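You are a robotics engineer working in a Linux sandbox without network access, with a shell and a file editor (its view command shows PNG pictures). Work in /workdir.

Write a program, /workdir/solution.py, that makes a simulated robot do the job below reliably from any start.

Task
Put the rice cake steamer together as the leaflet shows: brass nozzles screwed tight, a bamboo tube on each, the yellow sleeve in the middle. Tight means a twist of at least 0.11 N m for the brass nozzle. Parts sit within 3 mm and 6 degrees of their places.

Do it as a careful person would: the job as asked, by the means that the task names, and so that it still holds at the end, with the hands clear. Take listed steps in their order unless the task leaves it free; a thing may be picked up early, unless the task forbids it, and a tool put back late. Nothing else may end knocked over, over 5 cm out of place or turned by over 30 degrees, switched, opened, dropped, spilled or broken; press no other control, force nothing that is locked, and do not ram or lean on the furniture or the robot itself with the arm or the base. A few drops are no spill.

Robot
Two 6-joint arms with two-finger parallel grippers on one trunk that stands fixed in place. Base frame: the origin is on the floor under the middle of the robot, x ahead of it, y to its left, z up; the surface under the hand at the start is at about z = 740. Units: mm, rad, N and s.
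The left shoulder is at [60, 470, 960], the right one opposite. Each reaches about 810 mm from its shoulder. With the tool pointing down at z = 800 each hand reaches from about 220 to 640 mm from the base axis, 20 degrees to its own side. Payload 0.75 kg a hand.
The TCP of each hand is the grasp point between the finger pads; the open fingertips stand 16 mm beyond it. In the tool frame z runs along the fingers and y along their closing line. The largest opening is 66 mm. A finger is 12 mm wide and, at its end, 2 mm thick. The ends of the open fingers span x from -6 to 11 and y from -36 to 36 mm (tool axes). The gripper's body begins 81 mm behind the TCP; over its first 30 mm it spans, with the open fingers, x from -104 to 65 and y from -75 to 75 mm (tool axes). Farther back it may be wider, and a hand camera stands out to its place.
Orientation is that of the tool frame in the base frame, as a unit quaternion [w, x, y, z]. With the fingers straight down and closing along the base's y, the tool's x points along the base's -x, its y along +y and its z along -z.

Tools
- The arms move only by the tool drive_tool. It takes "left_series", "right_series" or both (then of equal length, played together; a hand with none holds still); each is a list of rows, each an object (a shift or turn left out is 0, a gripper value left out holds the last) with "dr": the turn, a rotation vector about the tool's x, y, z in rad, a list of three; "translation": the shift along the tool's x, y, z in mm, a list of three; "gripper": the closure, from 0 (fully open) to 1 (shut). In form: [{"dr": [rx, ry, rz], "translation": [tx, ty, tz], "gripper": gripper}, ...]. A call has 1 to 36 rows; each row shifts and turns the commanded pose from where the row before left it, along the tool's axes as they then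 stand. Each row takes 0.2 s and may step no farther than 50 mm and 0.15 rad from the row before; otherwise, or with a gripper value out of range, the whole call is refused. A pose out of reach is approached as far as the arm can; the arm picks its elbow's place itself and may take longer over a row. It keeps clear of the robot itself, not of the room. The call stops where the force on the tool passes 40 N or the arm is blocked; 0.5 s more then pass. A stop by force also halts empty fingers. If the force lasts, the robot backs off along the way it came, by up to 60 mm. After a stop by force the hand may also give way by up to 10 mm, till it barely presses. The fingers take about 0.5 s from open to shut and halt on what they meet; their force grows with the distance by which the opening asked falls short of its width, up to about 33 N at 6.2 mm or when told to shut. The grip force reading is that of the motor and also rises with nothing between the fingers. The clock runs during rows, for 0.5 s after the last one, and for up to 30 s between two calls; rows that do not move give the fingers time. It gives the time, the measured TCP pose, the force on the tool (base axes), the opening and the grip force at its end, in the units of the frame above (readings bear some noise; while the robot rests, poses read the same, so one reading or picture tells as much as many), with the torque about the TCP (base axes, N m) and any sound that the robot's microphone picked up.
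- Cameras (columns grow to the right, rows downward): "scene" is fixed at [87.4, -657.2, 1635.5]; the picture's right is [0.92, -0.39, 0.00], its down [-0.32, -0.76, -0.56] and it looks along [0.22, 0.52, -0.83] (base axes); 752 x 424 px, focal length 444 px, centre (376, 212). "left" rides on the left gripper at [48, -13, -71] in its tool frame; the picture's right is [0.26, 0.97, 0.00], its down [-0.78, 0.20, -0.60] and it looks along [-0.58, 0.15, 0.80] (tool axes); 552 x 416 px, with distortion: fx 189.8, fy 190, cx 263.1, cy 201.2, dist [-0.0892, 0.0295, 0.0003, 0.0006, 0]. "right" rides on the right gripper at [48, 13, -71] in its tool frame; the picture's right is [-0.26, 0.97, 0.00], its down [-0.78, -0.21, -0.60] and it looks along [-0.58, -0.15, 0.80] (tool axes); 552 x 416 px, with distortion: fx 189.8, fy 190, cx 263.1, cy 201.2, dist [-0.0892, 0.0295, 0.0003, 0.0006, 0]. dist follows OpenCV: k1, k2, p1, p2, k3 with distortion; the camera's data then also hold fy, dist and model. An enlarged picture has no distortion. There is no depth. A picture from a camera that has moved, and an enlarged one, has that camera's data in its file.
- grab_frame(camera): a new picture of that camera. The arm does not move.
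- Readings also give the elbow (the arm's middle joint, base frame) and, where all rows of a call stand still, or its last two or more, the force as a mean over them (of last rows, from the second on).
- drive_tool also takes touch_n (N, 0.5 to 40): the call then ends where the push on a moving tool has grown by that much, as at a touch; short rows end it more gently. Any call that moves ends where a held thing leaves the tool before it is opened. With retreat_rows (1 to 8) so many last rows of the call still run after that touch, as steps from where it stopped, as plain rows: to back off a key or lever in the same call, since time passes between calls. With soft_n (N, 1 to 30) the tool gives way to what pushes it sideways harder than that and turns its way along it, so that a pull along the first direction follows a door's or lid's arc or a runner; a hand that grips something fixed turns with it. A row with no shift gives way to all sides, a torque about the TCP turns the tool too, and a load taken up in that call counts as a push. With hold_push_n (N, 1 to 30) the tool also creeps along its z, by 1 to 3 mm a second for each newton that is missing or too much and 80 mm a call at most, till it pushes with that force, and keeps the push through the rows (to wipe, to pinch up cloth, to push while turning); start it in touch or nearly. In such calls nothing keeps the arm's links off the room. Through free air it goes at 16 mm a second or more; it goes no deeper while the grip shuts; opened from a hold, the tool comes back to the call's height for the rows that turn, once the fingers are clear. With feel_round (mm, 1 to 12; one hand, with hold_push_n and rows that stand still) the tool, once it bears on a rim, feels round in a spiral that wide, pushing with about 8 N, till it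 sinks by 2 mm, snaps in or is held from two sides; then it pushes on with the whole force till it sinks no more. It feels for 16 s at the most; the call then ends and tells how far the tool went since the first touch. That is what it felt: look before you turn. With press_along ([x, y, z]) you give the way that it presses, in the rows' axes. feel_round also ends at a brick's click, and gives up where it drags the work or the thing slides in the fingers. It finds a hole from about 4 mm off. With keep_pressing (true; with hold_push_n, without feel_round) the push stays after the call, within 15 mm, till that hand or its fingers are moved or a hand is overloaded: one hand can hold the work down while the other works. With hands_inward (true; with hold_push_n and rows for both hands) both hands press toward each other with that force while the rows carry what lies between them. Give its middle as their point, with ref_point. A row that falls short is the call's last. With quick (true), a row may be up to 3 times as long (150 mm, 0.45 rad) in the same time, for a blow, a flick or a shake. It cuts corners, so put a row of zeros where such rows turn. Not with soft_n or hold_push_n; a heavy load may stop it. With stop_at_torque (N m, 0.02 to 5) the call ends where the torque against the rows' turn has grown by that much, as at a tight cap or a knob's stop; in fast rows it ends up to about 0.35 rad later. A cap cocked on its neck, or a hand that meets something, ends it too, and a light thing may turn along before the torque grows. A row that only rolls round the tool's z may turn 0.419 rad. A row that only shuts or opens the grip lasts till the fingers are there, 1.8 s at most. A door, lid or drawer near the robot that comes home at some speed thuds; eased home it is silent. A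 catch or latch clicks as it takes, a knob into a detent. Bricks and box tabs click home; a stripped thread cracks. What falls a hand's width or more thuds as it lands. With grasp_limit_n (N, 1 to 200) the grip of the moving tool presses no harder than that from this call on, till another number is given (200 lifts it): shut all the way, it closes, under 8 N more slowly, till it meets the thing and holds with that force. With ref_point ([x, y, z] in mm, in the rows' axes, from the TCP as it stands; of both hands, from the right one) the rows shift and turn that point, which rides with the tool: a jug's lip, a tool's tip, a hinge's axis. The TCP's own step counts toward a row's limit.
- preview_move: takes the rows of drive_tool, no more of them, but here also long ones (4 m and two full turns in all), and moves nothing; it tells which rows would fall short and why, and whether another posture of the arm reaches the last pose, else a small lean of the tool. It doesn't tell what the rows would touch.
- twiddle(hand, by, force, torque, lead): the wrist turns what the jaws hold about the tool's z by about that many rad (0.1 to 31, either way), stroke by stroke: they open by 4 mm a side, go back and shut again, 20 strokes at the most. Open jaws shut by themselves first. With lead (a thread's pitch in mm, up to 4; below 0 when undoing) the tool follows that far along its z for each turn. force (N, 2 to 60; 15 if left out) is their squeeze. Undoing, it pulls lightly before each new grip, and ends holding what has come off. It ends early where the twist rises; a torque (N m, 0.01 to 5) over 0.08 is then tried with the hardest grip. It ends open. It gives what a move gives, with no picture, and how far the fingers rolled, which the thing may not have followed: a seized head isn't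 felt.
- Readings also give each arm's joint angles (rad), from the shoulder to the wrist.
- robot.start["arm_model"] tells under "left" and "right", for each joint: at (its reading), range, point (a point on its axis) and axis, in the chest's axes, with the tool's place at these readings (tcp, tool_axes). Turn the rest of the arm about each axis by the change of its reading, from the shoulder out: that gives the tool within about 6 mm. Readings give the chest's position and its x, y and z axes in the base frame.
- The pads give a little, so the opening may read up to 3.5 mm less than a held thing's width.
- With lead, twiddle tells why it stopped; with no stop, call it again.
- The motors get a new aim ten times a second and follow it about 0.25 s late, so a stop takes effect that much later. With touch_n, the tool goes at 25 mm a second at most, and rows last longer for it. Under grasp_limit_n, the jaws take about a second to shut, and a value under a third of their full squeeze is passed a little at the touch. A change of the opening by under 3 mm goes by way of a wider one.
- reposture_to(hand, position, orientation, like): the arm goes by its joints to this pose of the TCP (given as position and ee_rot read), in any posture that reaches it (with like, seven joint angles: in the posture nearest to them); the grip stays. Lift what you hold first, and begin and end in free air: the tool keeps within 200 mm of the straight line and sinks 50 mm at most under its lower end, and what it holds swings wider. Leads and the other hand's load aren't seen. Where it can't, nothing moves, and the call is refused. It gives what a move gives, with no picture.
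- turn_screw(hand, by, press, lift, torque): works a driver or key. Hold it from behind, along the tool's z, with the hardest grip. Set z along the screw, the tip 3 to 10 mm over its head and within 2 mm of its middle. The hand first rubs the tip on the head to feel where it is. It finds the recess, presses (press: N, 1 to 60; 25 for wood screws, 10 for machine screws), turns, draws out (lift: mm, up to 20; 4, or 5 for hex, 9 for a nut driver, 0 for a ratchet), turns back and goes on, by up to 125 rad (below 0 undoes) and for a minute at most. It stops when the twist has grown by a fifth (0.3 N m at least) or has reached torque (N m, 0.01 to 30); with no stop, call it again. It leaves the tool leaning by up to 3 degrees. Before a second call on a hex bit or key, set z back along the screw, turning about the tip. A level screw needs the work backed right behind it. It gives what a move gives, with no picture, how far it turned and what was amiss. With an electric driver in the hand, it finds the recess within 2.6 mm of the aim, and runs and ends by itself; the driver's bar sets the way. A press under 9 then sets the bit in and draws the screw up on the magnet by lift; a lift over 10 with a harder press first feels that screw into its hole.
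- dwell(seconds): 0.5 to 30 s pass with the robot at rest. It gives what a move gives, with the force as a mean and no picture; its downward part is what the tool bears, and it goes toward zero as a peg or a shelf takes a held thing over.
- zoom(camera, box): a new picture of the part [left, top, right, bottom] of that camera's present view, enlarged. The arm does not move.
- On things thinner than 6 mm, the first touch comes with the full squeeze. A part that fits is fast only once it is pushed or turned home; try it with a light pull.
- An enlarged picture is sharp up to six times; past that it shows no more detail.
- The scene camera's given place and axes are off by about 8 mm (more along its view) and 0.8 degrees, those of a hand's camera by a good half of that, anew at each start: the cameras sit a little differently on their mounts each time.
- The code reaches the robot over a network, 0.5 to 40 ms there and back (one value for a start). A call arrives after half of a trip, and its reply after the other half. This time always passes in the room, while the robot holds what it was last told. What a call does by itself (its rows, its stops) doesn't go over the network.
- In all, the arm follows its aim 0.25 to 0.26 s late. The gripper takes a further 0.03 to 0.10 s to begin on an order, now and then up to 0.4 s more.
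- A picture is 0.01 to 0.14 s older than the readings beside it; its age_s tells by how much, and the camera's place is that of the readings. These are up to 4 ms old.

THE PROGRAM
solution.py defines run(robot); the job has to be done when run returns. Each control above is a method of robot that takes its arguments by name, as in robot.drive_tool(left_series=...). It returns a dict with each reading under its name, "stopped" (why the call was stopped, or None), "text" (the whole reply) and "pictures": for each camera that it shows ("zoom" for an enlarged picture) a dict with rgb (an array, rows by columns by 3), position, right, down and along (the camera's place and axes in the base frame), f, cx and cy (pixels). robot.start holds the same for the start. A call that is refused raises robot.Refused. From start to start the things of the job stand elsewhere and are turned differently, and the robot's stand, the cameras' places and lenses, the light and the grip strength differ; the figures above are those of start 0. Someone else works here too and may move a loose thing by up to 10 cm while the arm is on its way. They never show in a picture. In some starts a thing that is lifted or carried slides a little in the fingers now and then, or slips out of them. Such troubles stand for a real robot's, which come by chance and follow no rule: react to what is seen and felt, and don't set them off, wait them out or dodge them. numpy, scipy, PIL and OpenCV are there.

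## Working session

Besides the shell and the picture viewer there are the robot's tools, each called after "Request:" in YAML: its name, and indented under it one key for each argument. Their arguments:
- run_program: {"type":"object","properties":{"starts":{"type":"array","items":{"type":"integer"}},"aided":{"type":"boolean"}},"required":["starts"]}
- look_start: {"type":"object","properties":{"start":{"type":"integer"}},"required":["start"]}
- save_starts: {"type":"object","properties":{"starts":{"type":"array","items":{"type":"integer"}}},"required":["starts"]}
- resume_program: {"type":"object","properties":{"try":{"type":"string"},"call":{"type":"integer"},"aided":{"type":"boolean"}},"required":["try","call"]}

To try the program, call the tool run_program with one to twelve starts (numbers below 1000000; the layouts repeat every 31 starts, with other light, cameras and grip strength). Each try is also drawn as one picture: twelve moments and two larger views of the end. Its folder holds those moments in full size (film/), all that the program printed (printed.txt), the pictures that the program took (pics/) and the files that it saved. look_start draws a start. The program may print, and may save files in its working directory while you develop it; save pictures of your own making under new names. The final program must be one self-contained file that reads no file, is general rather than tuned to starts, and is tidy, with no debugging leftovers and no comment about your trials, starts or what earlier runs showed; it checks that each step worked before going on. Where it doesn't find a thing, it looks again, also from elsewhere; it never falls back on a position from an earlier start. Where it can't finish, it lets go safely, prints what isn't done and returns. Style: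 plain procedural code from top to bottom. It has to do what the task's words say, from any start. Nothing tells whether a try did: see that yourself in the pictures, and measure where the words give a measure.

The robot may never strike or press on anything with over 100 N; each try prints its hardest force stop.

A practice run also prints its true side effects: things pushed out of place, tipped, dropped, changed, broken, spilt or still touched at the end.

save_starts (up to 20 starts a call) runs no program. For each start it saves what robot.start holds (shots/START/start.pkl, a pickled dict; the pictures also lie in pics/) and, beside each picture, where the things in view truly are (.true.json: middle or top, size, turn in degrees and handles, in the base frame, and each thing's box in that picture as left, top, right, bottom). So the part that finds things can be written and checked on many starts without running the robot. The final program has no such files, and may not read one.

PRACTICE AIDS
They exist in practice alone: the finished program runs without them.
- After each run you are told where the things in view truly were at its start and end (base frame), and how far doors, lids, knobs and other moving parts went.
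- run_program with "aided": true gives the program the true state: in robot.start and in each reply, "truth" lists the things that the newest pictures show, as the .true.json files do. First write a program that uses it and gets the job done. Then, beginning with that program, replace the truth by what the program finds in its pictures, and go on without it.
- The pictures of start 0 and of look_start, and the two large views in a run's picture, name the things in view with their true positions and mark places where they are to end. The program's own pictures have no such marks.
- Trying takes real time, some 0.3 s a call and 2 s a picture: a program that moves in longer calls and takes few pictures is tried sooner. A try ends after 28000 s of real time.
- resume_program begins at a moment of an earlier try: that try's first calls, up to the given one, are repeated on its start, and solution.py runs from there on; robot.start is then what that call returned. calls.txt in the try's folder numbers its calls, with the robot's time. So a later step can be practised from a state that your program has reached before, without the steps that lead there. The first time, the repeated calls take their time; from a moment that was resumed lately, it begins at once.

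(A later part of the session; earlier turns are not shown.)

```bash
cd /workdir && cat src/a_core.py src/b_move.py
```

```text
"""Puts the rice cake steamer together: lid, three screwed nozzles, three tubes, three sleeves.

The hand cameras first calibrate the arms and find the parts. Every part is measured again just
before it is gripped, while it is held, and after it is let go. Lengths are in mm, angles in rad.
"""
from functools import lru_cache
from types import SimpleNamespace as Bag

import cv2
import numpy as np
from scipy.spatial.transform import Rotation

S = Bag()  # the robot, its last reply, and what is known of the arms and of the things
X, Y, Z = np.eye(3)


class Trouble(Exception):
    """A step didn't go as it should."""


# ---------------------------------------------------------------- poses, as 4 x 4 matrices or arrays of them

def unit(v):
    return v / np.linalg.norm(v, axis=-1, keepdims=True)


def length(v):
    return np.linalg.norm(v, axis=-1)


def at(p):
    p = np.asarray(p, float)
    T = np.zeros(p.shape[:-1] + (4, 4)) + np.eye(4)
    T[..., :3, 3] = p
    return T


def about(axis, angle):
    """A turn about X, Y or Z."""
    k = int(np.argmax(axis))
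    i, j = (k + 1) % 3, (k + 2) % 3
    T = np.zeros(np.shape(angle) + (4, 4)) + np.eye(4)
    T[..., i, i] = T[..., j, j] = np.cos(angle)
    T[..., j, i], T[..., i, j] = np.sin(angle), -np.sin(angle)
    return T


def frame(R, p):
    T = at(p)
    T[..., :3, :3] = R
    return T


def turn(vector):
    return cv2.Rodrigues(np.asarray(vector, float))[0]


def turn_vector(R):
    return Rotation.from_matrix(R).as_rotvec()


def place(T):
    return T[..., :3, 3]


def apply(T, points):
    return points @ np.swapaxes(T[..., :3, :3], -1, -2) + (place(T) if T.ndim == 2 else place(T)[..., None, :])


def inverse(T):
    return np.linalg.inv(T)


def between(A, B, share):
    R = A[:3, :3] @ turn(share * turn_vector(A[:3, :3].T @ B[:3, :3]))
    return frame(R, place(A) + share * (place(B) - place(A)))


def gap(A, B):
    """The distance and the angle between two poses."""
    return length(place(A) - place(B)), length(turn_vector(A[:3, :3].T @ B[:3, :3]))


def tilt_of(T):
    return np.arccos(np.clip(T[..., 2, 2], -1, 1))


def yaw_of(T):
    return np.arctan2(T[..., 1, 0], T[..., 0, 0])


def pointing(p, heading=0.0, lean=0.0):
    """A tool pose with the fingers down, leaning toward the heading; the camera looks that way too."""
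    return at(p) @ about(Z, heading) @ about(Y, np.pi - np.asarray(lean))


def grid(*axes):
    return np.stack(np.meshgrid(*axes, indexing="ij"), -1).reshape(-1, len(axes)).astype(float)


# ---------------------------------------------------------------- the arms

SIDE = {"left": 1, "right": -1}
ELBOW_OFFSET, UPPER_ARM, FOREARM, HAND, WIDEST = 59.55, 300.0, 300.0, 199.7, 66.0
JOINT_LOW = np.array([-2.2, -1.5, 0.42, -2.7, 0.22, -2.95])
JOINT_HIGH = np.array([2.2, 1.17, 2.7, 2.7, 2.1, 2.95])


def shoulder(hand):
    return np.array([60.0, SIDE[hand] * 470.0, 960.0])


def forward(hand, q):
    s, q = -SIDE[hand], np.moveaxis(q, -1, 0)
    elbow = at(shoulder(hand)) @ about(Z, s * q[0]) @ about(Y, q[1]) @ at([ELBOW_OFFSET, 0, UPPER_ARM])
    wrist = elbow @ about(Y, q[2]) @ at(FOREARM * Z)
    return wrist @ about(Z, s * q[3]) @ about(Y, q[4]) @ about(Z, s * q[5]) @ at(HAND * Z)


def backward(hand, T):
    """The joint angles of tool poses; NaN where the arm is too short."""
    s, w = -SIDE[hand], place(T) - HAND * T[..., :3, 2] - shoulder(hand)
    upper, span = np.hypot(ELBOW_OFFSET, UPPER_ARM), length(w)
    span = np.where((span > 100) & (span < upper + FOREARM), span, np.nan)
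    waist, slope = np.arctan2(w[..., 1], w[..., 0]), np.arctan2(length(w[..., :2]), w[..., 2])
    first = slope - np.arccos((upper**2 + span**2 - FOREARM**2) / (2 * upper * span))
    first -= np.arctan2(ELBOW_OFFSET, UPPER_ARM)
    second = slope + np.arccos((FOREARM**2 + span**2 - upper**2) / (2 * FOREARM * span))
    M = about(Y, -second) @ about(Z, -waist) @ T
    return np.stack([s * waist, first, second - first, s * np.arctan2(M[..., 1, 2], M[..., 0, 2]),
                     tilt_of(M), s * np.arctan2(M[..., 2, 1], -M[..., 2, 0])], -1)


def slack(hand, q):
    """How far true joint angles are from the nearest limit; below 0 if out of reach."""
    q = q - S.arm[hand].offsets
    return np.nan_to_num(np.minimum(q - JOINT_LOW, JOINT_HIGH - q).min(-1), nan=-1)


# ---------------------------------------------------------------- moving the soft arms

JOINT_BAND = np.array([0.0013, 0.0105, 0.0033, 0.003, 0.0015, 0.0015])  # half of the friction's dead band
JOINT_STILL = np.array([0.0005, 0.0007, 0.001, 0.004, 0.004, 0.006])


def read_pose(hand):
    w, x, y, z = S.reply[hand + "_ee_rot"]
    return frame(Rotation.from_quat([x, y, z, w]).as_matrix(), S.reply[hand + "_position"])


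def motors(hand):
    """The motors' angles, refined by the finer reading of the tool's pose."""
    coarse = np.array(S.reply[hand + "_joint angles"])[[0, 1, 3, 4, 5, 6]]
    fine = backward(hand, read_pose(hand))
    return fine if np.abs(fine - coarse).max() < 0.02 else coarse


def joints(hand):
    return motors(hand) + S.arm[hand].offsets


def tool(hand):
    """Where the tool truly is."""
    return forward(hand, joints(hand))


def opening(hand):
    return S.reply[hand + "_opening"]


def forget_aim(hand):
    """At the start and after a stop, the robot's aim lies where the arm stands."""
    arm = S.arm[hand]
    arm.aim, arm.sag, arm.way = motors(hand), np.zeros(6), np.zeros(6)


def send(hand, rows, **options):
    for k in range(0, len(rows), 36):
        S.reply = S.robot.drive_tool(**{hand + "_series": rows[k:k + 36]}, **options)
        if S.reply["stopped"] or "out of reach" in S.reply["text"]:
            forget_aim(hand)
            raise Trouble(f"the {hand} arm " + ("was stopped" if S.reply["stopped"] else "fell short"))


def drive(hand, path):
    """Drive through true joint angles. Each joint's aim leads by its sag and by its friction band."""
    arm = S.arm[hand]
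    if np.isnan(path).any() or slack(hand, path).min() < min(-0.06, slack(hand, joints(hand)) - 0.02):
        raise Trouble(f"a pose is out of the {hand} arm's reach")
    last = turned = motors(hand)
    aim, way, lead, rows = arm.aim, arm.way, arm.aim - last, []
    for q in path - arm.offsets:
        moving = np.abs(q - last) > JOINT_STILL
        flips = moving & (np.sign(q - last) != way)
        way = np.where(moving, np.sign(q - last), way)
        lead = np.where(flips, arm.sag + way * JOINT_BAND, lead)
        turned, last = np.where(flips, last, turned), np.where(moving, q, last)
        A, B = forward(hand, aim), forward(hand, last + lead)
        far, angle = gap(A, B)
        n = int(max(far / 48, angle / 0.145)) + 1
        for k in range(n):
            step = inverse(between(A, B, k / n)) @ between(A, B, (k + 1) / n)
            rows.append({"translation": place(step).tolist(), "dr": turn_vector(step[:3, :3]).tolist()})
        aim = last + lead
    send(hand, rows + [{}])
    q = motors(hand)
    if np.abs(aim - q).max() > 0.25:
        forget_aim(hand)
        raise Trouble(f"the {hand} arm didn't get where it was sent")
    arm.sag = np.where((q - turned) * way > 0.003, aim - q - way * JOINT_BAND, arm.sag)
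    arm.aim, arm.way = aim, way


def step_to(hand, T):
    drive(hand, backward(hand, T[None]))


def eased(rows):
    """Shares of a way, one for each row, that begin and end gently."""
    n = max(1, int(np.ceil(rows)))
    steps = np.ones(n) if n < 3 else np.r_[0.3, 0.7, np.ones(n - 2), 0.7, 0.3]
    return np.cumsum(steps) / steps.sum()


def line(hand, T, speed=80):
    """Move straight to a pose."""
    A = tool(hand)
    far, angle = gap(A, T)
    drive(hand, backward(hand, np.array([between(A, T, s) for s in eased(max(far, 300 * angle) / (0.2 * speed))])))


def rise(hand, height, speed=80):
    line(hand, at(height * Z) @ tool(hand), speed)


def settle(hand, T, point=np.zeros(3), within=0.6, axes=(1, 1, 1)):
    """Correct what the soft joints leave over, till a point of the tool's frame is where T has it along these axes."""
    for _ in range(6):
        A = tool(hand)
        miss, askew = (apply(T, point) - apply(A, point)) * axes, all(axes) and gap(A, T)[1] > 0.015
        if length(miss * [1, 1, 0.5]) < within and not askew:
            return
        step_to(hand, T if askew else at(0.9 * miss) @ A)


def roll(hand, angle, push=0.0):
    """Turn the last joint alone, and follow along the tool's z."""
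    arm, n = S.arm[hand], int(abs(angle) / 0.41) + 1
    send(hand, [{"dr": [0, 0, float(angle / n)], "translation": [0, 0, float(push / n)]}] * n + [{}])
    arm.aim = backward(hand, forward(hand, arm.aim) @ at(push * Z) @ about(Z, angle))
    arm.way[5] = np.sign(-SIDE[hand] * angle) or arm.way[5]


def jaws(hand, width):
    send(hand, [{"gripper": float(1 - min(width, WIDEST) / WIDEST)}])


def swing_path(hand, a, b, speed=180):
    """Joint angles from a to b, one set for each row."""
    tips = place(forward(hand, a + np.linspace(0, 1, 7)[:, None] * (b - a)))
    rows = max(length(np.diff(tips, axis=0)).sum() / (0.2 * speed), np.abs(b - a).max() / (0.2 * speed / 270))
    return a + eased(rows)[:, None] * (b - a)
```

```bash
cd /workdir && cat src/c_see.py src/d_calib.py
```

```text
# ---------------------------------------------------------------- pictures, outlines and fits

def make_view(picture, camera, width):
    """A picture with its camera's true pose and its colour gradients."""
    rgb = picture["rgb"]
    soft = np.log(cv2.GaussianBlur(rgb.astype(np.float32), (0, 0), 0.8) + 30)
    gx, gy = (cv2.Sobel(soft, cv2.CV_32F, a, 1 - a, scale=2500).astype(np.int16) for a in (1, 0))
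    k1, k2, p1, p2 = np.array(picture.get("dist", np.zeros(5)), float)[:4]
    grain = np.percentile(length(gx[::3, ::3]), 30)
    return Bag(rgb=rgb, gx=gx, gy=gy, width=width, camera=camera, lens=(k1, k2, p1, p2),
               f=np.array([picture["f"], picture.get("fy", picture["f"])]),
               centre=np.array([picture["cx"], picture["cy"]]), faint=max(240, 3.5 * grain),
               usable=np.ones(rgb.shape[:2], bool))


def project(view, points):
    """Pixels and depths of points. What lies outside of the lens's field gets a pixel off the picture."""
    v = (points - place(view.camera)) @ view.camera[:3, :3]
    depth = np.maximum(v[..., 2], 1e-3)
    x, y = np.clip(v[..., 0] / depth, -2.3, 2.3), np.clip(v[..., 1] / depth, -2.3, 2.3)
    k1, k2, p1, p2 = view.lens
    r = x * x + y * y
    bulge = 1 + r * (k1 + k2 * r)
    pixels = np.stack([x * bulge + 2 * p1 * x * y + p2 * (r + 2 * x * x),
                       y * bulge + p1 * (r + 2 * y * y) + 2 * p2 * x * y], -1)
    return pixels * view.f + view.centre, depth


def lookup(image, pixels, outside=0):
    u, v = np.rint(pixels[..., 0]).astype(int), np.rint(pixels[..., 1]).astype(int)
    inside = (u >= 2) & (v >= 2) & (u < image.shape[1] - 2) & (v < image.shape[0] - 2)
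    values = image[np.where(inside, v, 0), np.where(inside, u, 0)]
    values[~inside] = outside
    return values


def loop(half_x, half_y, radius, z, x=0.0, y=0.0, spacing=2.5):
    """Points and tangents round a level rectangle with round corners."""
    a = np.linspace(0, 2 * np.pi, max(24, 4 * int(np.pi * radius / spacing / 2)), endpoint=False) + 0.01
    c, s = np.cos(a), np.sin(a)
    parts = [np.c_[x + np.sign(c) * (half_x - radius) + radius * c,
                   y + np.sign(s) * (half_y - radius) + radius * s, z + 0 * a, -s, c, 0 * a]]
    for sign in (1, -1):
        if half_x > radius:
            parts.append(stroke([x - half_x + radius, y + sign * half_y, z], [x + half_x - radius, y + sign * half_y, z], 4))
        if half_y > radius:
            parts.append(stroke([x + sign * half_x, y - half_y + radius, z], [x + sign * half_x, y + half_y - radius, z], 4))
    return np.vstack(parts)


def ring(radius, z, x=0.0, y=0.0):
    return loop(radius, radius, radius, z, x, y)


def stroke(a, b, spacing=2.5):
    a, b = np.array(a, float), np.array(b, float)
    n = max(2, int(length(b - a) / spacing))
    return np.c_[a + (b - a) * ((np.arange(n)[:, None] + 0.5) / n), np.tile(unit(b - a), (n, 1))]


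def shape(lines=(), rods=(), blocks=(), slabs=()):
    """Edges (lines), upright cylinders (x, y, radius, foot, top) and boxes (low, high corner).

    Rods and blocks show their silhouettes and hide what is behind them; slabs only hide."""
    return Bag(lines=list(lines), rods=list(rods), blocks=list(blocks), slabs=list(slabs))


def inside(form, points):
    """Which points lie in the form's solids."""
    out = np.zeros(len(points), bool)
    for low, high in form.blocks + form.slabs:
        out |= ((points > low) & (points < high)).all(1)
    for x, y, radius, foot, top in form.rods:
        out |= (length(points[:, :2] - [x, y]) < radius) & (points[:, 2] > foot) & (points[:, 2] < top)
    return out


def hidden(form, eye, points):
    """Which points the form's solids hide from the eye; all in the form's frame."""
    d = points - eye
    d = np.where(np.abs(d) < 1e-9, 1e-9, d)
    out = np.zeros(len(points), bool)
    for low, high in form.blocks + form.slabs:
        a, b = (np.add(low, 0.3) - eye) / d, (np.subtract(high, 0.3) - eye) / d
        near, far = np.minimum(a, b).max(1), np.maximum(a, b).min(1)
        out |= (near < far) & (near < 1) & (far > 0)
    for x, y, radius, foot, top in form.rods:
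        e = eye[:2] - [x, y]
        flat = (d[:, :2] ** 2).sum(1)
        mid = -(d[:, :2] @ e) / flat
        half = np.sqrt(np.maximum(mid**2 - (e @ e - (radius - 0.3) ** 2) / flat, 0))
        a, b = (foot + 0.3 - eye[2]) / d[:, 2], (top - 0.3 - eye[2]) / d[:, 2]
        near, far = np.maximum(mid - half, np.minimum(a, b)), np.minimum(mid + half, np.maximum(a, b))
        out |= (near < far) & (near < 1) & (far > 0)
    return out


def outline(form, eye):
    """Points and tangents of the edges that an eye sees; all in the form's frame."""
    parts = list(form.lines)
    for x, y, radius, foot, top in form.rods:
        e = eye[:2] - [x, y]
        if length(e) > radius + 1:
            for sign in (1, -1):
                a = np.arctan2(e[1], e[0]) + sign * np.arccos(radius / length(e))
                p = [x + radius * np.cos(a), y + radius * np.sin(a)]
                parts.append(stroke([*p, foot], [*p, top], 3.5))
    for low, high in form.blocks:
        faces = [(low, np.less(eye, low)), (high, np.greater(eye, high))]
        for k in range(3):
            i, j = (k + 1) % 3, (k + 2) % 3
            for at_i, shows_i in faces:
                for at_j, shows_j in faces:
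                    if shows_i[i] != shows_j[j]:
                        a, b = np.zeros(3), np.zeros(3)
                        a[[i, j, k]], b[[i, j, k]] = (at_i[i], at_j[j], low[k] + 1), (at_i[i], at_j[j], high[k] - 1)
                        parts.append(stroke(a, b))
    edges = np.vstack(parts)
    return edges[~hidden(form, eye, edges[:, :3])]


def visible_edges(view, form, T, others):
    eye = place(view.camera)
    edges = outline(form, apply(inverse(T), eye))
    points, tangents = apply(T, edges[:, :3]), edges[:, 3:] @ T[:3, :3].T
    shown = lookup(view.usable, project(view, points)[0], False)
    for other in others:
        back = inverse(other.pose)
        shown &= ~hidden(other.form, apply(back, eye), apply(back, points))
    return points[shown], tangents[shown]


def match_edges(view, points, tangents, reach):
    """For each point: how far the picture's edge lies beside it (mm), how clear it is, and
    how that distance changes as the point moves."""
    pixels, depth = project(view, points)
    slope = np.stack([project(view, points + 0.1 * e)[0] - pixels for e in np.eye(3)], -1) / 0.1
    along = unit(np.einsum("nij,nj->ni", slope, tangents) + 1e-9)
    across = np.c_[-along[:, 1], along[:, 0]]
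    pull = np.einsum("ni,nij->nj", across, slope)
    scale = length(pull)
    span = np.maximum(reach * scale, 1.6)
    steps = np.arange(-np.ceil(min(span.max(), 60)) - 1, np.ceil(min(span.max(), 60)) + 1.1, 0.7)
    steps -= steps.mean()
    probes = (pixels[:, None] + steps[:, None] * across[:, None]).astype(np.float32)
    gx, gy = (cv2.remap(g, probes, None, cv2.INTER_LINEAR) for g in (view.gx, view.gy))
    a, b = across[:, :1, None], across[:, 1:, None]
    crossing = length(gx * a + gy * b)
    strength = (crossing - 1.5 * length(gy * a - gx * b)) * lookup(view.usable, probes, False)
    left, mid, right = crossing[:, :-2], crossing[:, 1:-1], crossing[:, 2:]
    strength, steps = strength[:, 1:-1], steps[1:-1]
    peaks = (mid >= left) & (mid > right) & (strength > 0.5 * view.faint)
    clear = strength / (np.abs(strength) + view.faint)
    merit = peaks * clear * np.exp(-0.7 * (steps / span[:, None]) ** 2) * (np.abs(steps) <= span[:, None])
    n, best = np.arange(len(points)), merit.argmax(1)
    fine = 0.35 * (right - left)[n, best] / np.maximum((2 * mid - left - right)[n, best], 1e-9)
    found = merit[n, best] > 0
    return np.where(found, steps[best] + fine, 0) / scale, found * clear[n, best], pull / scale[:, None], scale


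def robust_step(found, reach, firm, away):
    """A least-squares step that discounts stray edges, and the share of the edges that match after it.

    found has a row for each edge point: its distance, clearness and scale, and the distance's derivatives."""
    off, clear, scale, J = found[:, 0], found[:, 1], found[:, 2], found[:, 3:]
    spread, step = np.hypot(0.3, 0.4 / scale), np.zeros(len(away))
    for loose in (0.6 * reach, 0.4 * reach, 0.25 * reach, 0.25 * reach):
        w = clear / (1 + ((off - J @ step) / np.maximum(loose, spread)) ** 2) ** 2 / spread**2 / 6
        step = np.linalg.solve(J.T @ (J * w[:, None]) + firm, J.T @ (w * off) - firm @ away)
    return step, np.mean(clear * np.exp(-0.5 * ((off - J @ step) / (1.3 * spread)) ** 2))


def fit(views, form, T, shift, tilt, reaches, others=()):
    """Move a pose till the form's outline lies on the pictures' edges. Gives it and the share that matches.

    shift (mm) and tilt (degrees) tell how far it may move along and about the base's axes."""
    first, firm, share = T, np.diag(1 / (np.r_[shift, np.radians(tilt)] + 1e-5) ** 2), 0.0
    for reach in reaches:
        found = []
        for view in views:
            points, tangents = visible_edges(view, form, T, others)
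            if len(points) >= 15:
                off, clear, pull, scale = match_edges(view, points, tangents, reach)
                found.append(np.c_[off, clear, scale, pull, np.cross(points - place(T), pull)])
        if not found:
            return first, 0.0
        away = np.r_[place(T) - place(first), turn_vector(T[:3, :3] @ first[:3, :3].T)]
        step, share = robust_step(np.vstack(found), reach, firm, away)
        T = frame(turn(step[3:]) @ T[:3, :3], place(T) + step[:3])
    return T, share


def scan(views, form, poses, shifts, step, others=(), count=2):
    """The poses whose outlines lie best on the pictures' edges, each tried at all the shifts (step mm apart)."""
    scores = np.zeros((len(poses), len(shifts)))
    for view in views:
        doubled = ((view.gx + np.complex64(1j) * view.gy) ** 2).sum(2)
        doubled *= view.usable / (np.abs(doubled) + np.float32(1.5 * view.faint) ** 2)
        blur = np.clip(0.35 * step * view.f[0] / project(view, place(poses[0]))[1], 0.7, 12)
        field = cv2.GaussianBlur(np.dstack([doubled.real, doubled.imag]), (0, 0), blur).view(np.complex64)[..., 0]
        field *= max(1, blur / 2)
        for score, T in zip(scores, poses):
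            points, tangents = visible_edges(view, form, T, others)
            few = slice(0, None, len(points) // 70 + 1)
            along = (project(view, points[few] + 0.1 * tangents[few])[0] - project(view, points[few])[0]) @ [1, 1j]
            found = lookup(field, project(view, points[few] + shifts[:, None])[0])
            score -= (found * np.exp(-2j * np.angle(along))).real.sum(1) / (len(along) + 15)
    return [at(shifts[scores[k].argmax()]) @ poses[k] for k in np.argsort(-scores.max(1))[:count]]


# ---------------------------------------------------------------- where the cameras and the hands truly are

# One finger in the tool's axes, y counted from half of the opening: three edges, and solids that cover it.
FINGER_EDGES = [[(-3.0, 0.3, 13), (-23.05, 6.0, -40)], [(7.9, 3.4, 13.3), (16.54, 22.44, -30)],
                [(-0.3, 0.05, 16), (5.9, 0.2, 16)]]
FINGER_HULLS = [[(-1.8, 0, 16), (7.4, 0.2, 16), (7.4, 2.2, 16), (16.5, 22.4, -30), (19, 7, -45), (-30, 7.5, -56),
                 (-20, 30, -45)],
                [(16.5, 8, -30), (20, 22, -33), (20, 44, -37), (24, 44, -48), (24, 8, -48), (-30, 7.5, -56),
                 (-30, 7, -85), (10, 7, -80), (10, 50, -75)]]
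SPREAD = np.r_[np.radians([0.4, 0.7, 1.0, 2.5, 2.5, 2.5]), [0.4] * 3, np.radians([0.25] * 3)]  # joints, then mount


def given_pose(picture):
    axes = np.array([picture["right"], picture["down"], picture["along"]], float).T
    return frame(Rotation.from_matrix(axes).as_matrix(), picture["position"])


def finger_points(points, side, width):
    return (np.array(points, float) + [0, width / 2, 0]) * [1, side, 1]


def finger_edges(width):
    return [stroke(*finger_points(edge, side, width), 1.5) for side in (1, -1) for edge in FINGER_EDGES]


def mask_fingers(view, mount):
    seen_from_tool = Bag(**{**vars(view), "camera": mount})
    mask = np.zeros(view.usable.shape, np.uint8)
    for side in (1, -1):
        for hull in FINGER_HULLS:
            corners = finger_points(hull, side, view.width)
            shares = np.linspace(0, 1, 5)[:, None, None, None]
            cloud = (corners + shares * (corners[:, None] - corners)).reshape(-1, 3)
            cv2.fillConvexPoly(mask, cv2.convexHull(np.rint(project(seen_from_tool, cloud)[0]).astype(np.int32)), 1)
    margin = 2 * int(view.f[0] / 70) + 1
    view.usable = cv2.dilate(mask, np.ones((margin, margin), np.uint8)) == 0


def camera_of(hand, angles):
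    """The true pose of a hand's camera at these motor angles."""
    return forward(hand, angles + S.arm[hand].offsets) @ S.arm[hand].mount


def hand_view(hand, picture):
    """A picture's own pose tells the motors' angles more finely than the readings do."""
    angles = backward(hand, given_pose(picture) @ inverse(S.arm[hand].given_mount))
    angles = angles if np.abs(angles - picture["angles"]).max() < 0.03 else picture["angles"]
    view = make_view(picture, camera_of(hand, angles), picture["width"])
    view.hand, view.angles = hand, angles
    mask_fingers(view, S.arm[hand].mount)
    return view


def snapshot(hand, box=None):
    """A picture of a hand's camera, or of a part of its field, with the arm at rest."""
    S.reply = S.robot.dwell(seconds=0.5)
    if box is None:
        picture = S.robot.grab_frame(camera=hand)["pictures"][hand]
    else:
        picture = S.robot.zoom(camera=hand, box=[int(side) for side in box])["pictures"]["zoom"]
    return {**picture, "angles": motors(hand), "width": opening(hand), "tool": read_pose(hand)}


def find_mount(hand, pictures):
    """Find the camera's pose on the hand from the open fingers: they alone stay put in all pictures."""
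    arm, given = S.arm[hand], np.array([inverse(p["tool"]) @ given_pose(p) for p in pictures])
    arm.given_mount = nominal = frame(Rotation.from_matrix(given[:, :3, :3]).mean().as_matrix(), place(given).mean(0))
    steady = np.percentile(np.array([p["rgb"] for p in pictures]), 70, axis=0).astype(np.uint8)
    view = make_view({**pictures[0], "rgb": steady}, nominal, WIDEST)
    light = cv2.GaussianBlur(np.log(steady.mean(2, dtype=np.float32) + 20), (0, 0), 1.5)
    edges = finger_edges(WIDEST)
    inward = np.vstack([np.tile(d, (len(e), 1)) for e, d in zip(edges, [X, -X, -Z] * 2)])[::2] * 1.5
    points = np.vstack(edges)[::2, :3]
    across = np.arange(-14, 14.1, 1.0)
    best, offset = -np.inf, None
    for along in np.arange(-26, 26.1, 2.0):
        shifts = grid(across, across, [along])[:, None] @ nominal[:3, :3].T
        outer, inner = (lookup(light, project(view, points + s * inward - shifts)[0]) for s in (-1, 1))
        contrast = (outer - inner).clip(-1, 0.8).mean(1)
        if contrast.max() > best:
            best, offset = contrast.max(), shifts[contrast.argmax(), 0]
    fingers = shape([e - np.r_[place(nominal) + offset, 0, 0, 0] for e in edges])
    T, share = fit([view], fingers, at(place(nominal)), (8, 8, 8), (0.35,) * 3, (3, 2, 1.5, 1, 0.7, 0.7))
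    if share < 0.4:
        raise Trouble(f"the {hand} camera doesn't show its fingers clearly")
    arm.mount = arm.rough_mount = at(place(nominal) + offset) @ inverse(T) @ nominal


def rays(view, pixels):
    K = np.array([[view.f[0], 0, view.centre[0]], [0, view.f[1], view.centre[1]], [0, 0, 1]])
    flat = cv2.undistortPointsIter(np.array(pixels, float)[:, None], K, np.array(view.lens), None, None, (3, 40, 1e-9))
    return np.c_[flat[:, 0], np.ones(len(flat))]


def tie_points(views):
    """Spots that show in three or more views: rows of (spot, view, ray in the camera's axes)."""
    sift, matcher, found, root = cv2.SIFT_create(1500, contrastThreshold=0.01), cv2.BFMatcher(), [], {}
    for view in views:
        free = cv2.erode(view.usable.astype(np.uint8), np.ones((7, 7), np.uint8))
        keys, looks = sift.detectAndCompute(cv2.cvtColor(view.rgb, cv2.COLOR_RGB2GRAY), free)
        looks = np.sqrt(looks / looks.sum(1, keepdims=True))
        found.append((rays(view, [k.pt for k in keys]), looks))

    def leader(key):
        while root.setdefault(key, key) != key:
            key = root[key]
        return key

    for i, a in enumerate(views):
        for j, b in enumerate(views[:i]):
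            base = b.camera[:3, 3] - a.camera[:3, 3]
            if np.linalg.norm(base) > 400:
                continue
            pairs = np.array([(m.queryIdx, m.trainIdx) for m, n in matcher.knnMatch(found[i][1], found[j][1], k=2)
                              if m.distance < 0.78 * n.distance], int).reshape(-1, 2)
            u, v = found[i][0][pairs[:, 0]], found[j][0][pairs[:, 1]]
            fair = np.abs((unit(np.cross(base, u @ a.camera[:3, :3].T)) * unit(v @ b.camera[:3, :3].T)).sum(1)) < 0.25
            if fair.sum() < 12:
                continue
            agree = cv2.findEssentialMat(u[fair, :2], v[fair, :2], np.eye(3), cv2.RANSAC, 0.999, 0.9 / a.f[0])[1]
            if agree is not None and agree.sum() >= 12:
                for m, n in pairs[fair][agree[:, 0] > 0]:
                    root[leader((i, m))] = leader((j, n))
    tracks = {}
    for key in list(root):
        tracks.setdefault(leader(key), []).append(key)
    tracks = [t for t in tracks.values() if len({i for i, _ in t}) == len(t) >= 3]
    return np.array([(k, i, *unit(found[i][0][m])) for k, track in enumerate(tracks) for i, m in track])


def triangulate(ties, cameras, weights):
    """The spots, and for each sighting its miss (rad) and its distance."""
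    spot, T = ties[:, 0].astype(int), cameras[ties[:, 1].astype(int)]
    d = np.einsum("nij,nj->ni", T[:, :3, :3], ties[:, 2:])
    A = (np.eye(3) - d[:, :, None] * d[:, None, :]) * weights[:, None, None]
    rows = np.c_[A.reshape(-1, 9), np.einsum("nij,nj->ni", A, T[:, :3, 3])]
    sums = np.stack([np.bincount(spot, column) for column in rows.T], 1)
    spots = np.linalg.solve(sums[:, :9].reshape(-1, 3, 3) + 1e-9 * np.eye(3), sums[:, 9:, None])[..., 0]
    v = spots[spot] - T[:, :3, 3]
    return spots, np.cross(unit(v), d), np.linalg.norm(v, axis=1)


def assume(errors, views):
    """Take these errors of the joints and of the cameras' mounts, in units of SPREAD. Gives the views' cameras."""
    for arm, e in zip(S.arm.values(), errors.reshape(2, -1) * SPREAD):
        arm.offsets, arm.mount = e[:6], at(e[6:9]) @ arm.rough_mount @ frame(turn(e[9:]), 0 * Z)
    for view in views:
        view.camera = camera_of(view.hand, view.angles)
    return np.array([view.camera for view in views])


def calibrate(views):
    """Find the errors that make all views agree. Gives them, how firm they are, and well-seen spots of the room."""
    ties = tie_points(views)
    if len(ties) < 150:
        raise Trouble("the pictures have too little in common to calibrate the arms")
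    errors, trust, near = np.zeros(2 * len(SPREAD)), np.ones(len(ties)), 1.0
    for _ in range(14):
        spots, miss, distance = triangulate(ties, assume(errors, views), trust * near)
        miss = length(miss)
        trust, near = 1 / (1 + (miss / max(0.002, 1.5 * np.median(miss))) ** 2), (300 / distance.clip(100, 3000)) ** 2
        r = [(triangulate(ties, assume(errors + 1e-3 * e, views), trust * near)[1] * np.sqrt(trust)[:, None]).ravel()
             for e in np.vstack([0 * errors, np.eye(len(errors))])]
        J = (np.array(r[1:]) - r[0]).T / 1e-3 / 0.012
        firm = J.T @ J + np.eye(len(errors))
        errors -= np.linalg.solve(firm, J.T @ r[0] / 0.012 + errors)
    assume(errors, views)
    return errors, firm, spots[np.bincount(ties[:, 0].astype(int), miss > 0.006) == 0]


def refine(views, things, errors, firm):
    """Improve the calibration, and the places of level things with it: their sizes and heights are known."""
    n, first = len(errors), errors
    for reach in (8, 6, 4, 3, 2, 1.5, 1.2, 1):
        nudged = np.array([assume(errors + 1e-3 * e, views) for e in np.eye(n)])
        motion = (nudged @ inverse(assume(errors, views)) - np.eye(4)) / 1e-3
        found = []
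        for view, moves in zip(views, np.swapaxes(motion, 0, 1)):
            for k, thing in enumerate(things):
                if length(place(view.camera) - place(thing.pose)) > 400:
                    continue
                points, tangents = visible_edges(view, thing.form, thing.pose, but(thing, S.things))
                if len(points) >= 20:
                    off, clear, pull, scale = match_edges(view, points, tangents, reach)
                    own = np.zeros((len(points), len(things), 3))
                    own[:, k] = np.c_[pull[:, :2], np.cross(points - place(thing.pose), pull)[:, 2] / 100]
                    found.append(np.c_[off, clear, scale, -(apply(moves, points) * pull).sum(2).T, own.reshape(len(off), -1)])
        held = np.eye(n + 3 * len(things)) / 25
        held[:n, :n] = firm
        step = robust_step(np.vstack(found), reach, held, np.r_[errors - first, np.zeros(3 * len(things))])[0]
        errors = errors + step[:n]
        for thing, (x, y, yaw) in zip(things, step[n:].reshape(-1, 3)):
            thing.pose = at([x, y, 0]) @ thing.pose @ about(Z, yaw / 100)
    assume(errors, views)
```

```bash
cd /workdir && cat src/e_parts.py src/f_find.py
```

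```text
# ---------------------------------------------------------------- the things, each from the middle of its foot

TABLE, BOARD, RIM, SKIRT = 740.0, 10.0, 65.0, 8.0
PLATE, STUD_TOP, STUDS, TAB_Y = 12.0, 21.1, (-70.0, 0.0, 70.0), 50.9
DISC_TOP, THREAD = 12.0, 4.5  # a nozzle rests THREAD over the plate before it is screwed down
LID_SEAT = at((RIM - SKIRT) * Z)


def board_form(half_x, half_y, pegs):
    return shape([loop(half_x, half_y, 1, BOARD)], [(x, 44, 8, BOARD, 23) for x in pegs],
                 [([-half_x, half_y - 6, BOARD], [half_x, half_y, 32])], [([-half_x, -half_y, 0], [half_x, half_y, BOARD])])


FORMS = {
    "boiler": shape([loop(115, 55, 8.5, RIM), loop(113, 53, 6.5, RIM)],
                    blocks=[([115, -21.6, 43], [133, 21.6, 48]), ([-133, -21.6, 43], [-115, 21.6, 48])],
                    slabs=[([-115, -55, 0], [115, 55, RIM - 1])]),
    "lid": shape([loop(116.4, 56.8, 9.5, PLATE)] + [ring(r, STUD_TOP, x) for x in STUDS for r in (4.7, 3.3)],
                 [(x, 0, 5.8, PLATE, STUD_TOP - 2) for x in STUDS],
                 [([-17.4, y - 3.5, PLATE], [17.4, y + 3.5, 29]) for y in (-TAB_Y, TAB_Y)],
                 [([-117.5, -58, SKIRT - 2], [117.5, 58, PLATE])]),
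    "nozzle": shape([ring(19.9, 0), ring(19.65, DISC_TOP), ring(9, DISC_TOP), ring(7, 35), ring(3.95, 35)],
                    [(0, 0, 19.9, 0, DISC_TOP - 0.2), (0, 0, 9, DISC_TOP, 31)]),
    "tube": shape([ring(r, z) for r in (13.4, 10.5) for z in (0.3, 109.7)] + [ring(14.4, 53.5), ring(14.4, 56.5)],
                  [(0, 0, 14.1, 0.5, 109.2)]),
    "sleeve": shape([ring(18.2, 0), ring(15, 0), ring(18.2, 55), ring(15, 55)], [(0, 0, 19, 0.5, 54)]),
    "nozzle board": board_form(135, 125, ()),
    "tube board": board_form(110, 110, STUDS),
}
HEIGHT = {"nozzle": 35.0, "tube": 110.0, "sleeve": 55.0}
ROUND_PARTS = [("sleeve", "red"), ("sleeve", "green"), ("sleeve", "yellow")] + 3 * [("tube", "bamboo")] + 3 * [("nozzle", "brass")]


class Thing:
    """stud is the number of the stud that a part has been put on; turned and tight tell how far a nozzle is screwed."""

    def __init__(self, kind, colour=None):
        self.kind, self.colour, self.form = kind, colour, FORMS[kind]
        self.pose, self.stud, self.turned, self.tight = None, None, 0.0, False

    def __str__(self):
        return f"{self.colour} {self.kind}" if self.colour else self.kind


def solids(form):
    """The corners of the form's convex pieces."""
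    pieces = [np.vstack([ring(radius, z, x, y)[:, :3] for z in (foot, top)]) for x, y, radius, foot, top in form.rods]
    return pieces + [grid(*zip(low, high)) for low, high in form.blocks + form.slabs]


def corners(thing):
    return apply(thing.pose, np.vstack(solids(thing.form)))


def thing_cloud(thing):
    points = np.vstack([thing.form.lines[0][::2, :3]] + [piece[::3] for piece in solids(thing.form)])
    return np.vstack([points * [1, 1, share] for share in (0, 0.33, 0.67, 1)])


def middle(thing):
    return corners(thing).mean(0)


def but(thing, things):
    """The other things, as far as their places are known."""
    return [t for t in things if t is not thing and t.pose is not None]


def beside(thing):
    """The things that stay where they are when this one is carried."""
    return [t for t in but(thing, S.things) if thing is not S.lid or t.stud is None]


def over(thing, points, margin=0.0):
    """Which points lie over a board or over the boiler's body."""
    low, high = thing.form.slabs[0]
    return (np.abs(apply(inverse(thing.pose), points)[..., :2]) < np.add(high[:2], margin)).all(-1)


def level_at(points):
    """The height of the table or board at these points."""
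    return TABLE + BOARD * np.any([over(board, points) for board in S.boards], axis=0)


def loose_parts():
    return [t for t in S.things if t.kind in HEIGHT and t.stud is None]


def mounted_parts():
    return [t for t in S.things if t.stud is not None]


def mounted(kind, stud):
    return next((t for t in S.things if t.kind == kind and t.stud == stud), None)


def seat(kind, stud, tight=True):
    """Where a part belongs on the lid."""
    height = DISC_TOP if kind != "nozzle" else 0 if tight else THREAD
    return S.lid.pose @ at([STUDS[stud], 0, PLATE + height])


def follow_lid():
    for thing in mounted_parts():
        thing.pose = seat(thing.kind, thing.stud, thing.tight)


def lid_like(T):
    """The lid's pose, or that with a half turn if it is nearer to T."""
    return min((S.lid.pose, S.lid.pose @ about(Z, np.pi)), key=lambda pose: gap(pose, T)[1])


def lid_offset():
    """How far the lid's edge is from its place on the boiler."""
    goal, edge = S.boiler.pose @ LID_SEAT, np.array([110 * X, -110 * X, 50 * Y, -50 * Y])
    return np.abs(apply(inverse(goal) @ lid_like(goal), edge) - edge).max()


def lid_lies_on_boiler():
    return bool(over(S.boiler, place(S.lid.pose)))


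def join_lid_and_boiler(T):
    """The lid sits level on the boiler, at the place and the turn of T."""
    S.lid.pose = at(place(T)) @ about(Z, yaw_of(T))
    S.boiler.pose = S.lid.pose @ inverse(LID_SEAT)
    follow_lid()


def sits_on(stud, kind, T):
    local = inverse(seat(kind, stud, False)) @ T
    return length(local[:2, 3]) < 6 and -8 < local[2, 3] < (3 if kind == "nozzle" else 9) and tilt_of(local) < 0.15


def note_stud(thing):
    """Note on which stud a part has been seen to sit, if on any."""
    thing.stud = next((stud for stud in range(len(STUDS)) if sits_on(stud, thing.kind, thing.pose)), None)


# ---------------------------------------------------------------- finding the things in many views at once

CELL, LAYER, BORDER, FAINT_FIT, FAIR_FIT = 4.0, 8.0, 50, 0.2, 0.33
NEAREST_MIDDLE = 290  # a flat thing nearer to the robot than this would hang over the table's edge
MAP_X, MAP_Y = np.arange(0, 961, CELL), np.arange(-820, 861, CELL)
COLOURS = ("wood", "bamboo", "brass", "yellow", "red", "green", "dark")
OTHER_TILTS = {"nozzle": (((11, 21), 45, 0.55), ((90, 119, 180), 24, 0.3)), "sleeve": (((17,), 45, 0.4),), "tube": ()}


def tints(rgb, white):
    """Warmth, redness and brightness, against the grey of the table."""
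    r, g, b = np.moveaxis(np.log(rgb + np.float32(5)) - white, -1, 0)
    return (r + g) / 2 - b, r - g, (r + g) / 2


def balance_colours(hand, views):
    """What grey and what wood look like to a hand's camera."""
    points = grid(np.arange(330, 700, 8), np.arange(-450, 600, 8), [TABLE])
    pixels = [(v, project(v, points)[0]) for v in views if v.hand == hand]
    rgb = np.vstack([lookup(v.rgb, u)[lookup(v.usable, u, False)] for v, u in pixels])
    logs = np.log(rgb + np.float32(5))
    grey = logs[np.abs(logs[:, 0] - logs[:, 2]) < 0.35]
    S.arm[hand].white = np.median(grey - grey[:, 1:2], 0) + np.median(grey[:, 1])
    warmth, _, brightness = tints(rgb, S.arm[hand].white)
    S.arm[hand].wood = np.median(warmth[(warmth > 0.25) & (warmth < 0.65) & (brightness > -0.1)])


def colours(hand, rgb):
    """How well pixels match each of COLOURS, from 0 to 1."""
    warmth, redness, brightness = tints(rgb, S.arm[hand].white)
    warmth = warmth / S.arm[hand].wood

    def band(value, *knees):
        return np.interp(value, knees, (0, 1, 1, 0))

    golden = band(redness, -0.1, 0.03, 0.5, 0.65)
    return np.stack([band(warmth, 0.45, 0.7, 1.35, 1.7) * band(brightness, -0.9, -0.4, 8, 9) * (redness > -0.1),
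                     band(warmth, 1.15, 1.4, 2.2, 2.9) * band(redness - 0.11 * warmth, -0.2, -0.1, 0.05, 0.1),
                     band(warmth, 1.4, 2.0, 4.0, 6.0) * golden, band(warmth, 2.2, 2.9, 20, 21) * golden,
                     band(redness, 0.45, 0.65, 8, 9), band(redness, -9, -8, -0.3, -0.15),
                     band(brightness, -9, -8, -1.0, -0.5) * band(warmth, -9, -8, 0.7, 1.4)], -1)


def overlay(views, z, sample):
    """The weighted mean of what the views show in a level plane."""
    points = grid(MAP_X, MAP_Y, [z]).reshape(len(MAP_X), len(MAP_Y), 3)
    total, weights = None, np.full(points.shape[:2] + (1,), 0.05, np.float32)
    for view in views:
        x, y, _ = place(view.camera)
        near = tuple(slice(*np.searchsorted(axis, [c - 360, c + 360])) for axis, c in ((MAP_X, x + 120), (MAP_Y, y)))
        pixels = project(view, points[near])[0].astype(np.float32)
        weight = lookup(view.usable, pixels, False) * (250 / length(points[near] - place(view.camera)).clip(200)) ** 3
        values = sample(view, pixels) * weight[..., None].astype(np.float32)
        total = np.zeros(points.shape[:2] + values.shape[2:], values.dtype) if total is None else total
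        total[near] += values
        weights[near] += weight[..., None]
    return total / weights


def colour_maps(views, top):
    """For each height up to top, in steps of LAYER: how well each of COLOURS shows there."""
    classes = {id(view): (255 * colours(view.hand, view.rgb)).astype(np.uint8) for view in views}
    return np.array([overlay(views, z, lambda view, pixels: lookup(classes[id(view)], pixels)).astype(np.uint8)
                     for z in np.arange(TABLE + LAYER, top, LAYER)])


def shade(painted, colour):
    return painted[..., COLOURS.index(colour)] / np.float32(255)


def edge_map(views, z):
    """The edges in a level plane, as complex numbers with twice the direction across them."""
    def sample(view, pixels):
        fine = cv2.resize(pixels, None, fx=2, fy=2)
        gx, gy = (cv2.remap(g, fine, None, cv2.INTER_LINEAR).astype(np.float32) for g in (view.gx, view.gy))
        du, dv = np.moveaxis(cv2.Sobel(fine, -1, 0, 1) + np.complex64(1j) * cv2.Sobel(fine, -1, 1, 0), -1, 0)[..., None]
        doubled = ((gx * du + gy * dv) ** 2).sum(2) / (np.abs(du * dv.conj()) + 1e-6)[..., 0]
        doubled /= np.abs(doubled) + np.float32(1.5 * view.faint) ** 2
        return cv2.GaussianBlur(np.dstack([doubled.real, doubled.imag]), (0, 0), 1.4)[::2, ::2]

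    return overlay(views, z, sample) @ [1, 1j]


def moved(image, offset):
    """The inner part of a map, as seen from an offset."""
    i, j = BORDER + int(round(offset[0] / CELL)), BORDER + int(round(offset[1] / CELL))
    return image[i:i + len(MAP_X) - 2 * BORDER, j:j + len(MAP_Y) - 2 * BORDER]


def peaks(scores, poses, count, apart):
    """The best scores and poses, given a map of scores for each pose at the origin."""
    scores = np.array(scores, np.float32)
    best, which, found = scores.max(0), scores.argmax(0), []
    x, y = MAP_X[BORDER:-BORDER, None], MAP_Y[None, BORDER:-BORDER]
    for _ in range(count):
        i, j = np.unravel_index(best.argmax(), best.shape)
        found.append((best[i, j], at([x[i, 0], y[0, j], 0]) @ poses[which[i, j]]))
        best[np.hypot(x - x[i, 0], y - y[0, j]) < apart] = -9
    return found


def best_first(results):
    return sorted(results, key=lambda result: -result[0])


def flat_guesses(views, wood, kind, feet):
    """Poses at which the outer edge of a boiler, a lid or a board shows."""
    rim, found = FORMS[kind].lines[0], []
    rim = rim[np.abs(rim[:, 3:5]).max(1) > 0.99999][::3]
    for foot in feet:
        edges = edge_map(views, foot + rim[0, 2])
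        poses, scores = at(foot * Z) @ about(Z, np.radians(np.arange(0, 180, 3))), []
        for T in poses:
            facing = (edges * np.exp(-2j * yaw_of(T))).real.astype(np.float32)
            score = sum(moved(facing, p) * float(ty**2 - tx**2) for p, (tx, ty) in zip(apply(T, rim[:, :3]), rim[:, 3:5]))
            if "board" in kind:
                score += sum(moved(wood, 0.94 * p) - moved(wood, 1.08 * p) for p in apply(T, rim[:, :3]))
            else:
                score -= sum(moved(wood, 0.7 * p) for p in apply(T, rim[:, :3])) / 2
            scores.append(score / len(rim))
        found += peaks(scores, poses, 8, 35)
    return [T for _, T in best_first(found)]


def lid_guesses(painted, count=4):
    """Poses, however tilted, at which the lid's brass studs and dark tabs show on its bare plate."""
    def shown(layers, points):
        k, i, j = (np.rint((points[..., axis] - low) / step).astype(int).clip(0, size - 1) for axis, low, step, size
                   in zip((2, 0, 1), (TABLE + LAYER, MAP_X[0], MAP_Y[0]), (LAYER, CELL, CELL), layers.shape))
        return layers[k, i, j]

    wood, brass, dark = (shade(painted, colour) for colour in ("wood", "brass", "dark"))
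    dots = np.array([layer - 1.5 * cv2.GaussianBlur(layer, (0, 0), 4) for layer in brass])
    dots *= (MAP_X > NEAREST_MIDDLE - 70)[:, None] & (MAP_X < 760)[:, None] & (np.abs(MAP_Y) < 660)
    k, i, j = np.unravel_index(np.argsort(-dots, None)[:1200], dots.shape)
    yaw, pitch, bank = np.radians(grid(range(0, 180, 5), range(-28, 29, 7), range(-60, 61, 10))).T
    turns, found = about(Z, yaw) @ about(Y, pitch) @ about(X, bank) @ at(-(PLATE + 5) * Z), []
    studs, tabs = apply(turns, grid(STUDS, [0], [PLATE + 5])), apply(turns, grid((-10, 10), (-TAB_Y, TAB_Y), [PLATE + 9]))
    plate, filled = apply(turns, grid((-95, -35, 35, 95), (-25, 25), [PLATE + 3])), np.maximum(wood, np.maximum(brass, dark))
    lowest = apply(turns, solids(FORMS["lid"])[-1])[..., 2].min(1)
    for p in np.c_[MAP_X[i], MAP_Y[j], TABLE + LAYER * (k + 1)]:
        score = shown(dots, studs + p).min(1) + shown(dark, tabs + p).mean(1) / 2 - shown(filled, plate + p).mean(1) / 2
        score -= (p[2] + lowest < TABLE - 8) | (p[2] + lowest > TABLE + RIM + 15)
        found.append((score.max(), at(p) @ turns[score.argmax()]))
    guesses = []
    for _, T in best_first(found):
        if len(guesses) < count and all(length(place(T) - place(other)) > 12 for other in guesses):
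            guesses.append(T)
    return guesses


def resting_poses(kind, tilts, yaws):
    """A round part over the origin, tilted and turned, with its lowest point at height 0."""
    poses = np.array([about(Z, np.radians(yaw)) @ about(Y, np.radians(tilt)) @ at(-HEIGHT[kind] / 3 * Z)
                      for tilt in tilts for yaw in (yaws if tilt % 180 else [0])])
    return at(-apply(poses, np.vstack(solids(FORMS[kind])))[..., 2:].min(1) * Z) @ poses


def round_guesses(layers, kind, feet, count):
    """Poses at which a round part is filled with its colour, but not what lies beside it."""
    def rings(grow, beyond):
        return np.vstack([ring(radius + grow, z)[::4, :3] for _, _, radius, foot, top in FORMS[kind].rods
                          for z in np.linspace(foot - beyond, top + beyond, int((top - foot) / 16) + 2)])

    def mean_at(points):
        heights = np.clip(np.rint((points[:, 2] - TABLE) / LAYER).astype(int) - 1, 0, len(layers) - 1)
        return sum(moved(layers[k], p) for k, p in zip(heights, points)) / len(points)

    found = []
    for foot in feet:
        for tilt in (0,) if kind == "nozzle" else (0, 90):
            poses, scores = at(foot * Z) @ resting_poses(kind, [tilt], range(0, 180, 12)), []
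            for T in poses:
                hull = cv2.convexHull(apply(T, np.vstack(solids(FORMS[kind])))[:, :2].astype(np.float32))
                beside = [p for p in apply(T, np.vstack([rings(8, -3), rings(-4, 9)]))
                          if cv2.pointPolygonTest(hull, p[:2].tolist(), True) < -5]
                scores.append(mean_at(apply(T, rings(-4, -3))) - 0.6 * mean_at(np.array(beside)))
            found += peaks(scores, poses, count, 26)
    return best_first(found)


def nearest(views, p, count):
    """The views that show a point best."""
    shown = [v for v in views if lookup(v.usable, project(v, p[None])[0], False)[0]]
    return sorted(shown, key=lambda v: length(place(v.camera) - p))[:count]


def best_fit(views, kind, poses, tilt, others):
    """The share and the pose of the best fit near any of the guessed poses."""
    views = nearest(views, apply(poses[0], np.vstack(solids(FORMS[kind]))).mean(0), 6 if kind in HEIGHT else 10)
    across = np.arange(-12, 13, 3)
    poses = scan(views, FORMS[kind], poses, grid(across, across, (-8, -4, 0, 4, 8)), 3, others)
    fits = [fit(views, FORMS[kind], T, (4, 4, 4), tilt, (4, 3, 2, 1.5), others) for T in poses]
    return best_first((share, T) for T, share in fits)[0]


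def clashes(kind, T, others):
    """Whether a round part would share its place with another thing."""
    core = apply(T, grid((-6, 0, 6), (-6, 0, 6), np.linspace(5, HEIGHT[kind] - 5, 8)))
    return any(inside(o.form, apply(inverse(o.pose), core)).any() for o in others)


def search_flat(views, painted, thing):
    """The shares and poses of the best few fits of a boiler, a lid or a board anywhere on the table."""
    kind, others, results = thing.kind, but(thing, [S.boiler, S.lid] + S.boards), []
    feet = [TABLE] + [TABLE + BOARD] * (kind == "lid") + [TABLE + RIM - SKIRT] * (kind == "lid" and S.table is not None)
    rivals = [place(o.pose) for o in others if ("board" in o.kind) == ("board" in kind)]
    guesses = [T for T in flat_guesses(views, shade(painted, "wood")[0], kind, feet) if T[0, 3] > NEAREST_MIDDLE
               and all(length(place(T) - p) > 110 or abs(T[2, 3] - p[2]) > 30 for p in rivals)]
    for T in guesses[:3] + (lid_guesses(painted) if kind == "lid" else []):
        if kind == "lid":
            bank, pitch, yaw = grid((0, -0.09, 0.09), (0, -0.06, 0.06), (0, -0.04, 0.04)).T
            poses = T @ about(Z, yaw) @ about(Y, pitch) @ about(X, bank)
        else:
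            poses = T @ about(Z, np.radians({"boiler": (0,), "nozzle board": (0, 180)}.get(kind, (0, 90, 180, 270))))
        results.append(best_fit(views, kind, poses, (4, 4, 3) if kind == "lid" else (0, 0, 3), others))
    return results


def find_flat(views, painted, thing):
    """One that was seen before is taken to be where it was, unless it fits clearly better elsewhere."""
    before, results = thing.pose, [(FAINT_FIT, None)]
    if before is not None:
        tilt = (3, 3, 3) if thing is S.lid else (0, 0, 3)
        share, T = best_fit(views, thing.kind, [before], tilt, but(thing, S.things))
        results += [(share + 0.08, T), (FAINT_FIT + 0.08 * (S.lid_on or thing is not S.lid), before)]
    if best_first(results)[0][0] < 0.48:
        results += search_flat(views, painted, thing)
    found = best_first(results)[0][1]
    if found is None:
        raise Trouble(f"the {thing} isn't found")
    thing.pose = found
    if thing is S.lid and before is not None:
        S.lid.pose = lid_like(before)
        follow_lid()


def fit_round(views, kind, guess, others):
    """A short part may also lean on a board's edge, and a nozzle may lie in several ways."""
    share, T = best_fit(views, kind, [guess], (4, 4, 8 * (tilt_of(guess) > 1)), others)
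    for tilts, step, enough in OTHER_TILTS[kind]:
        if share < enough and tilt_of(guess) < 1:
            poses = at(place(guess) - 3 * Z) @ resting_poses(kind, tilts, range(0, 360, step))
            share, T = best_first([(share, T), best_fit(views, kind, poses, (8, 8, 8), others)])[0]
    return share, T


def find_round(views, painted, things, feet, others):
    """Find the loose round parts. The surest guesses take their places first."""
    results, others = [], list(others)
    for kind, colour in dict.fromkeys((t.kind, t.colour) for t in things):
        wanted = [t for t in things if t.colour == colour]
        layers = shade(painted, colour)
        for filled, guess in round_guesses(layers, kind, feet, 3 * len(wanted) + 1):
            if filled < 0.12 or clashes(kind, guess, others):
                continue
            share, T = fit_round(views, kind, guess, others)
            results.append((share * filled**0.3, share, T, wanted))
            thing = next((t for t in wanted if t.pose is None), None)
            if share > 0.4 and not clashes(kind, T, others):
                thing.pose = T
                others.append(thing)
                if thing is wanted[-1]:
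                    break
    for _, share, T, wanted in best_first(results):
        thing = next((t for t in wanted if t.pose is None), None)
        if thing and share > FAINT_FIT and not clashes(thing.kind, T, others):
            thing.pose = T
            others.append(thing)


def confirm(views, thing):
    """Measure a thing where it is believed to be; forget its place if it isn't there."""
    if thing.pose is not None:
        share, T = best_fit(views, thing.kind, [thing.pose], (3, 3, 3), but(thing, S.things))
        thing.pose = T if share > FAIR_FIT else None


def straighten(thing):
    """Let a thing rest exactly on the table or on a board. Tells whether it stands level there."""
    if thing.pose[2, 2] < -0.5 and thing.kind in ("tube", "sleeve"):
        thing.pose = thing.pose @ at(HEIGHT[thing.kind] * Z) @ about(X, np.pi)
    foot = place(thing.pose)
    level = TABLE if thing in S.boards else level_at(foot)
    stands = abs(foot[2] - level) < 15 and tilt_of(thing.pose) < np.radians(9 if thing.kind in HEIGHT else 2)
    if stands:
        x, y, _ = apply(thing.pose, HEIGHT.get(thing.kind, 0) / 2 * Z)
        thing.pose = at([x, y, level]) @ about(Z, yaw_of(thing.pose))
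    elif thing.kind in HEIGHT:
        cloud = apply(thing.pose, thing_cloud(thing))
        air = (cloud[:, 2] - level_at(cloud)).min()
        thing.pose = at(-air * Z * (abs(air) < 6)) @ thing.pose
    return stands


def find_things(views):
    """Check the believed places of the loose things, and search for those that aren't there."""
    painted = colour_maps(views, 865 if S.table is None else 930)
    if S.lid_on:
        find_flat(views, painted, S.lid)
        S.lid_on = bool(S.lid.pose[2, 3] > TABLE + RIM / 2)
    if S.lid_on:
        S.boiler.pose = at([*place(S.lid.pose)[:2], S.boiler.pose[2, 3]]) @ about(Z, yaw_of(S.lid.pose))
    for thing in S.boards if S.lid_on else [S.boiler, S.lid] + S.boards:
        find_flat(views, painted, thing)
    for thing in loose_parts():
        confirm(views, thing)
    lost = [t for t in S.things if t.pose is None]
    feet = [TABLE + BOARD / 2] + [TABLE + RIM - SKIRT + PLATE] * S.lid_on
    find_round(views, painted, lost, feet, but(None, S.things))


def find_clutter(spots):
    """Discs that cover what else stands on the table, from the spots of it that the views share."""
    spots = spots[(spots[:, 2] > TABLE + 25) & (spots[:, 2] < TABLE + 450) & (spots[:, 0] > 450)]
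    for thing in but(None, S.things + S.boards):
        box, local = np.vstack(solids(thing.form)), apply(inverse(thing.pose), spots)
        spots = spots[((local < box.min(0) - 25) | (local > box.max(0) + 25)).any(1)]
    crowded = (length(spots[:, None] - spots) < 60).sum(1) >= 3
    return [ring(25, z + 25, x, y)[::4, :3] for x, y, z in spots[crowded]]
```

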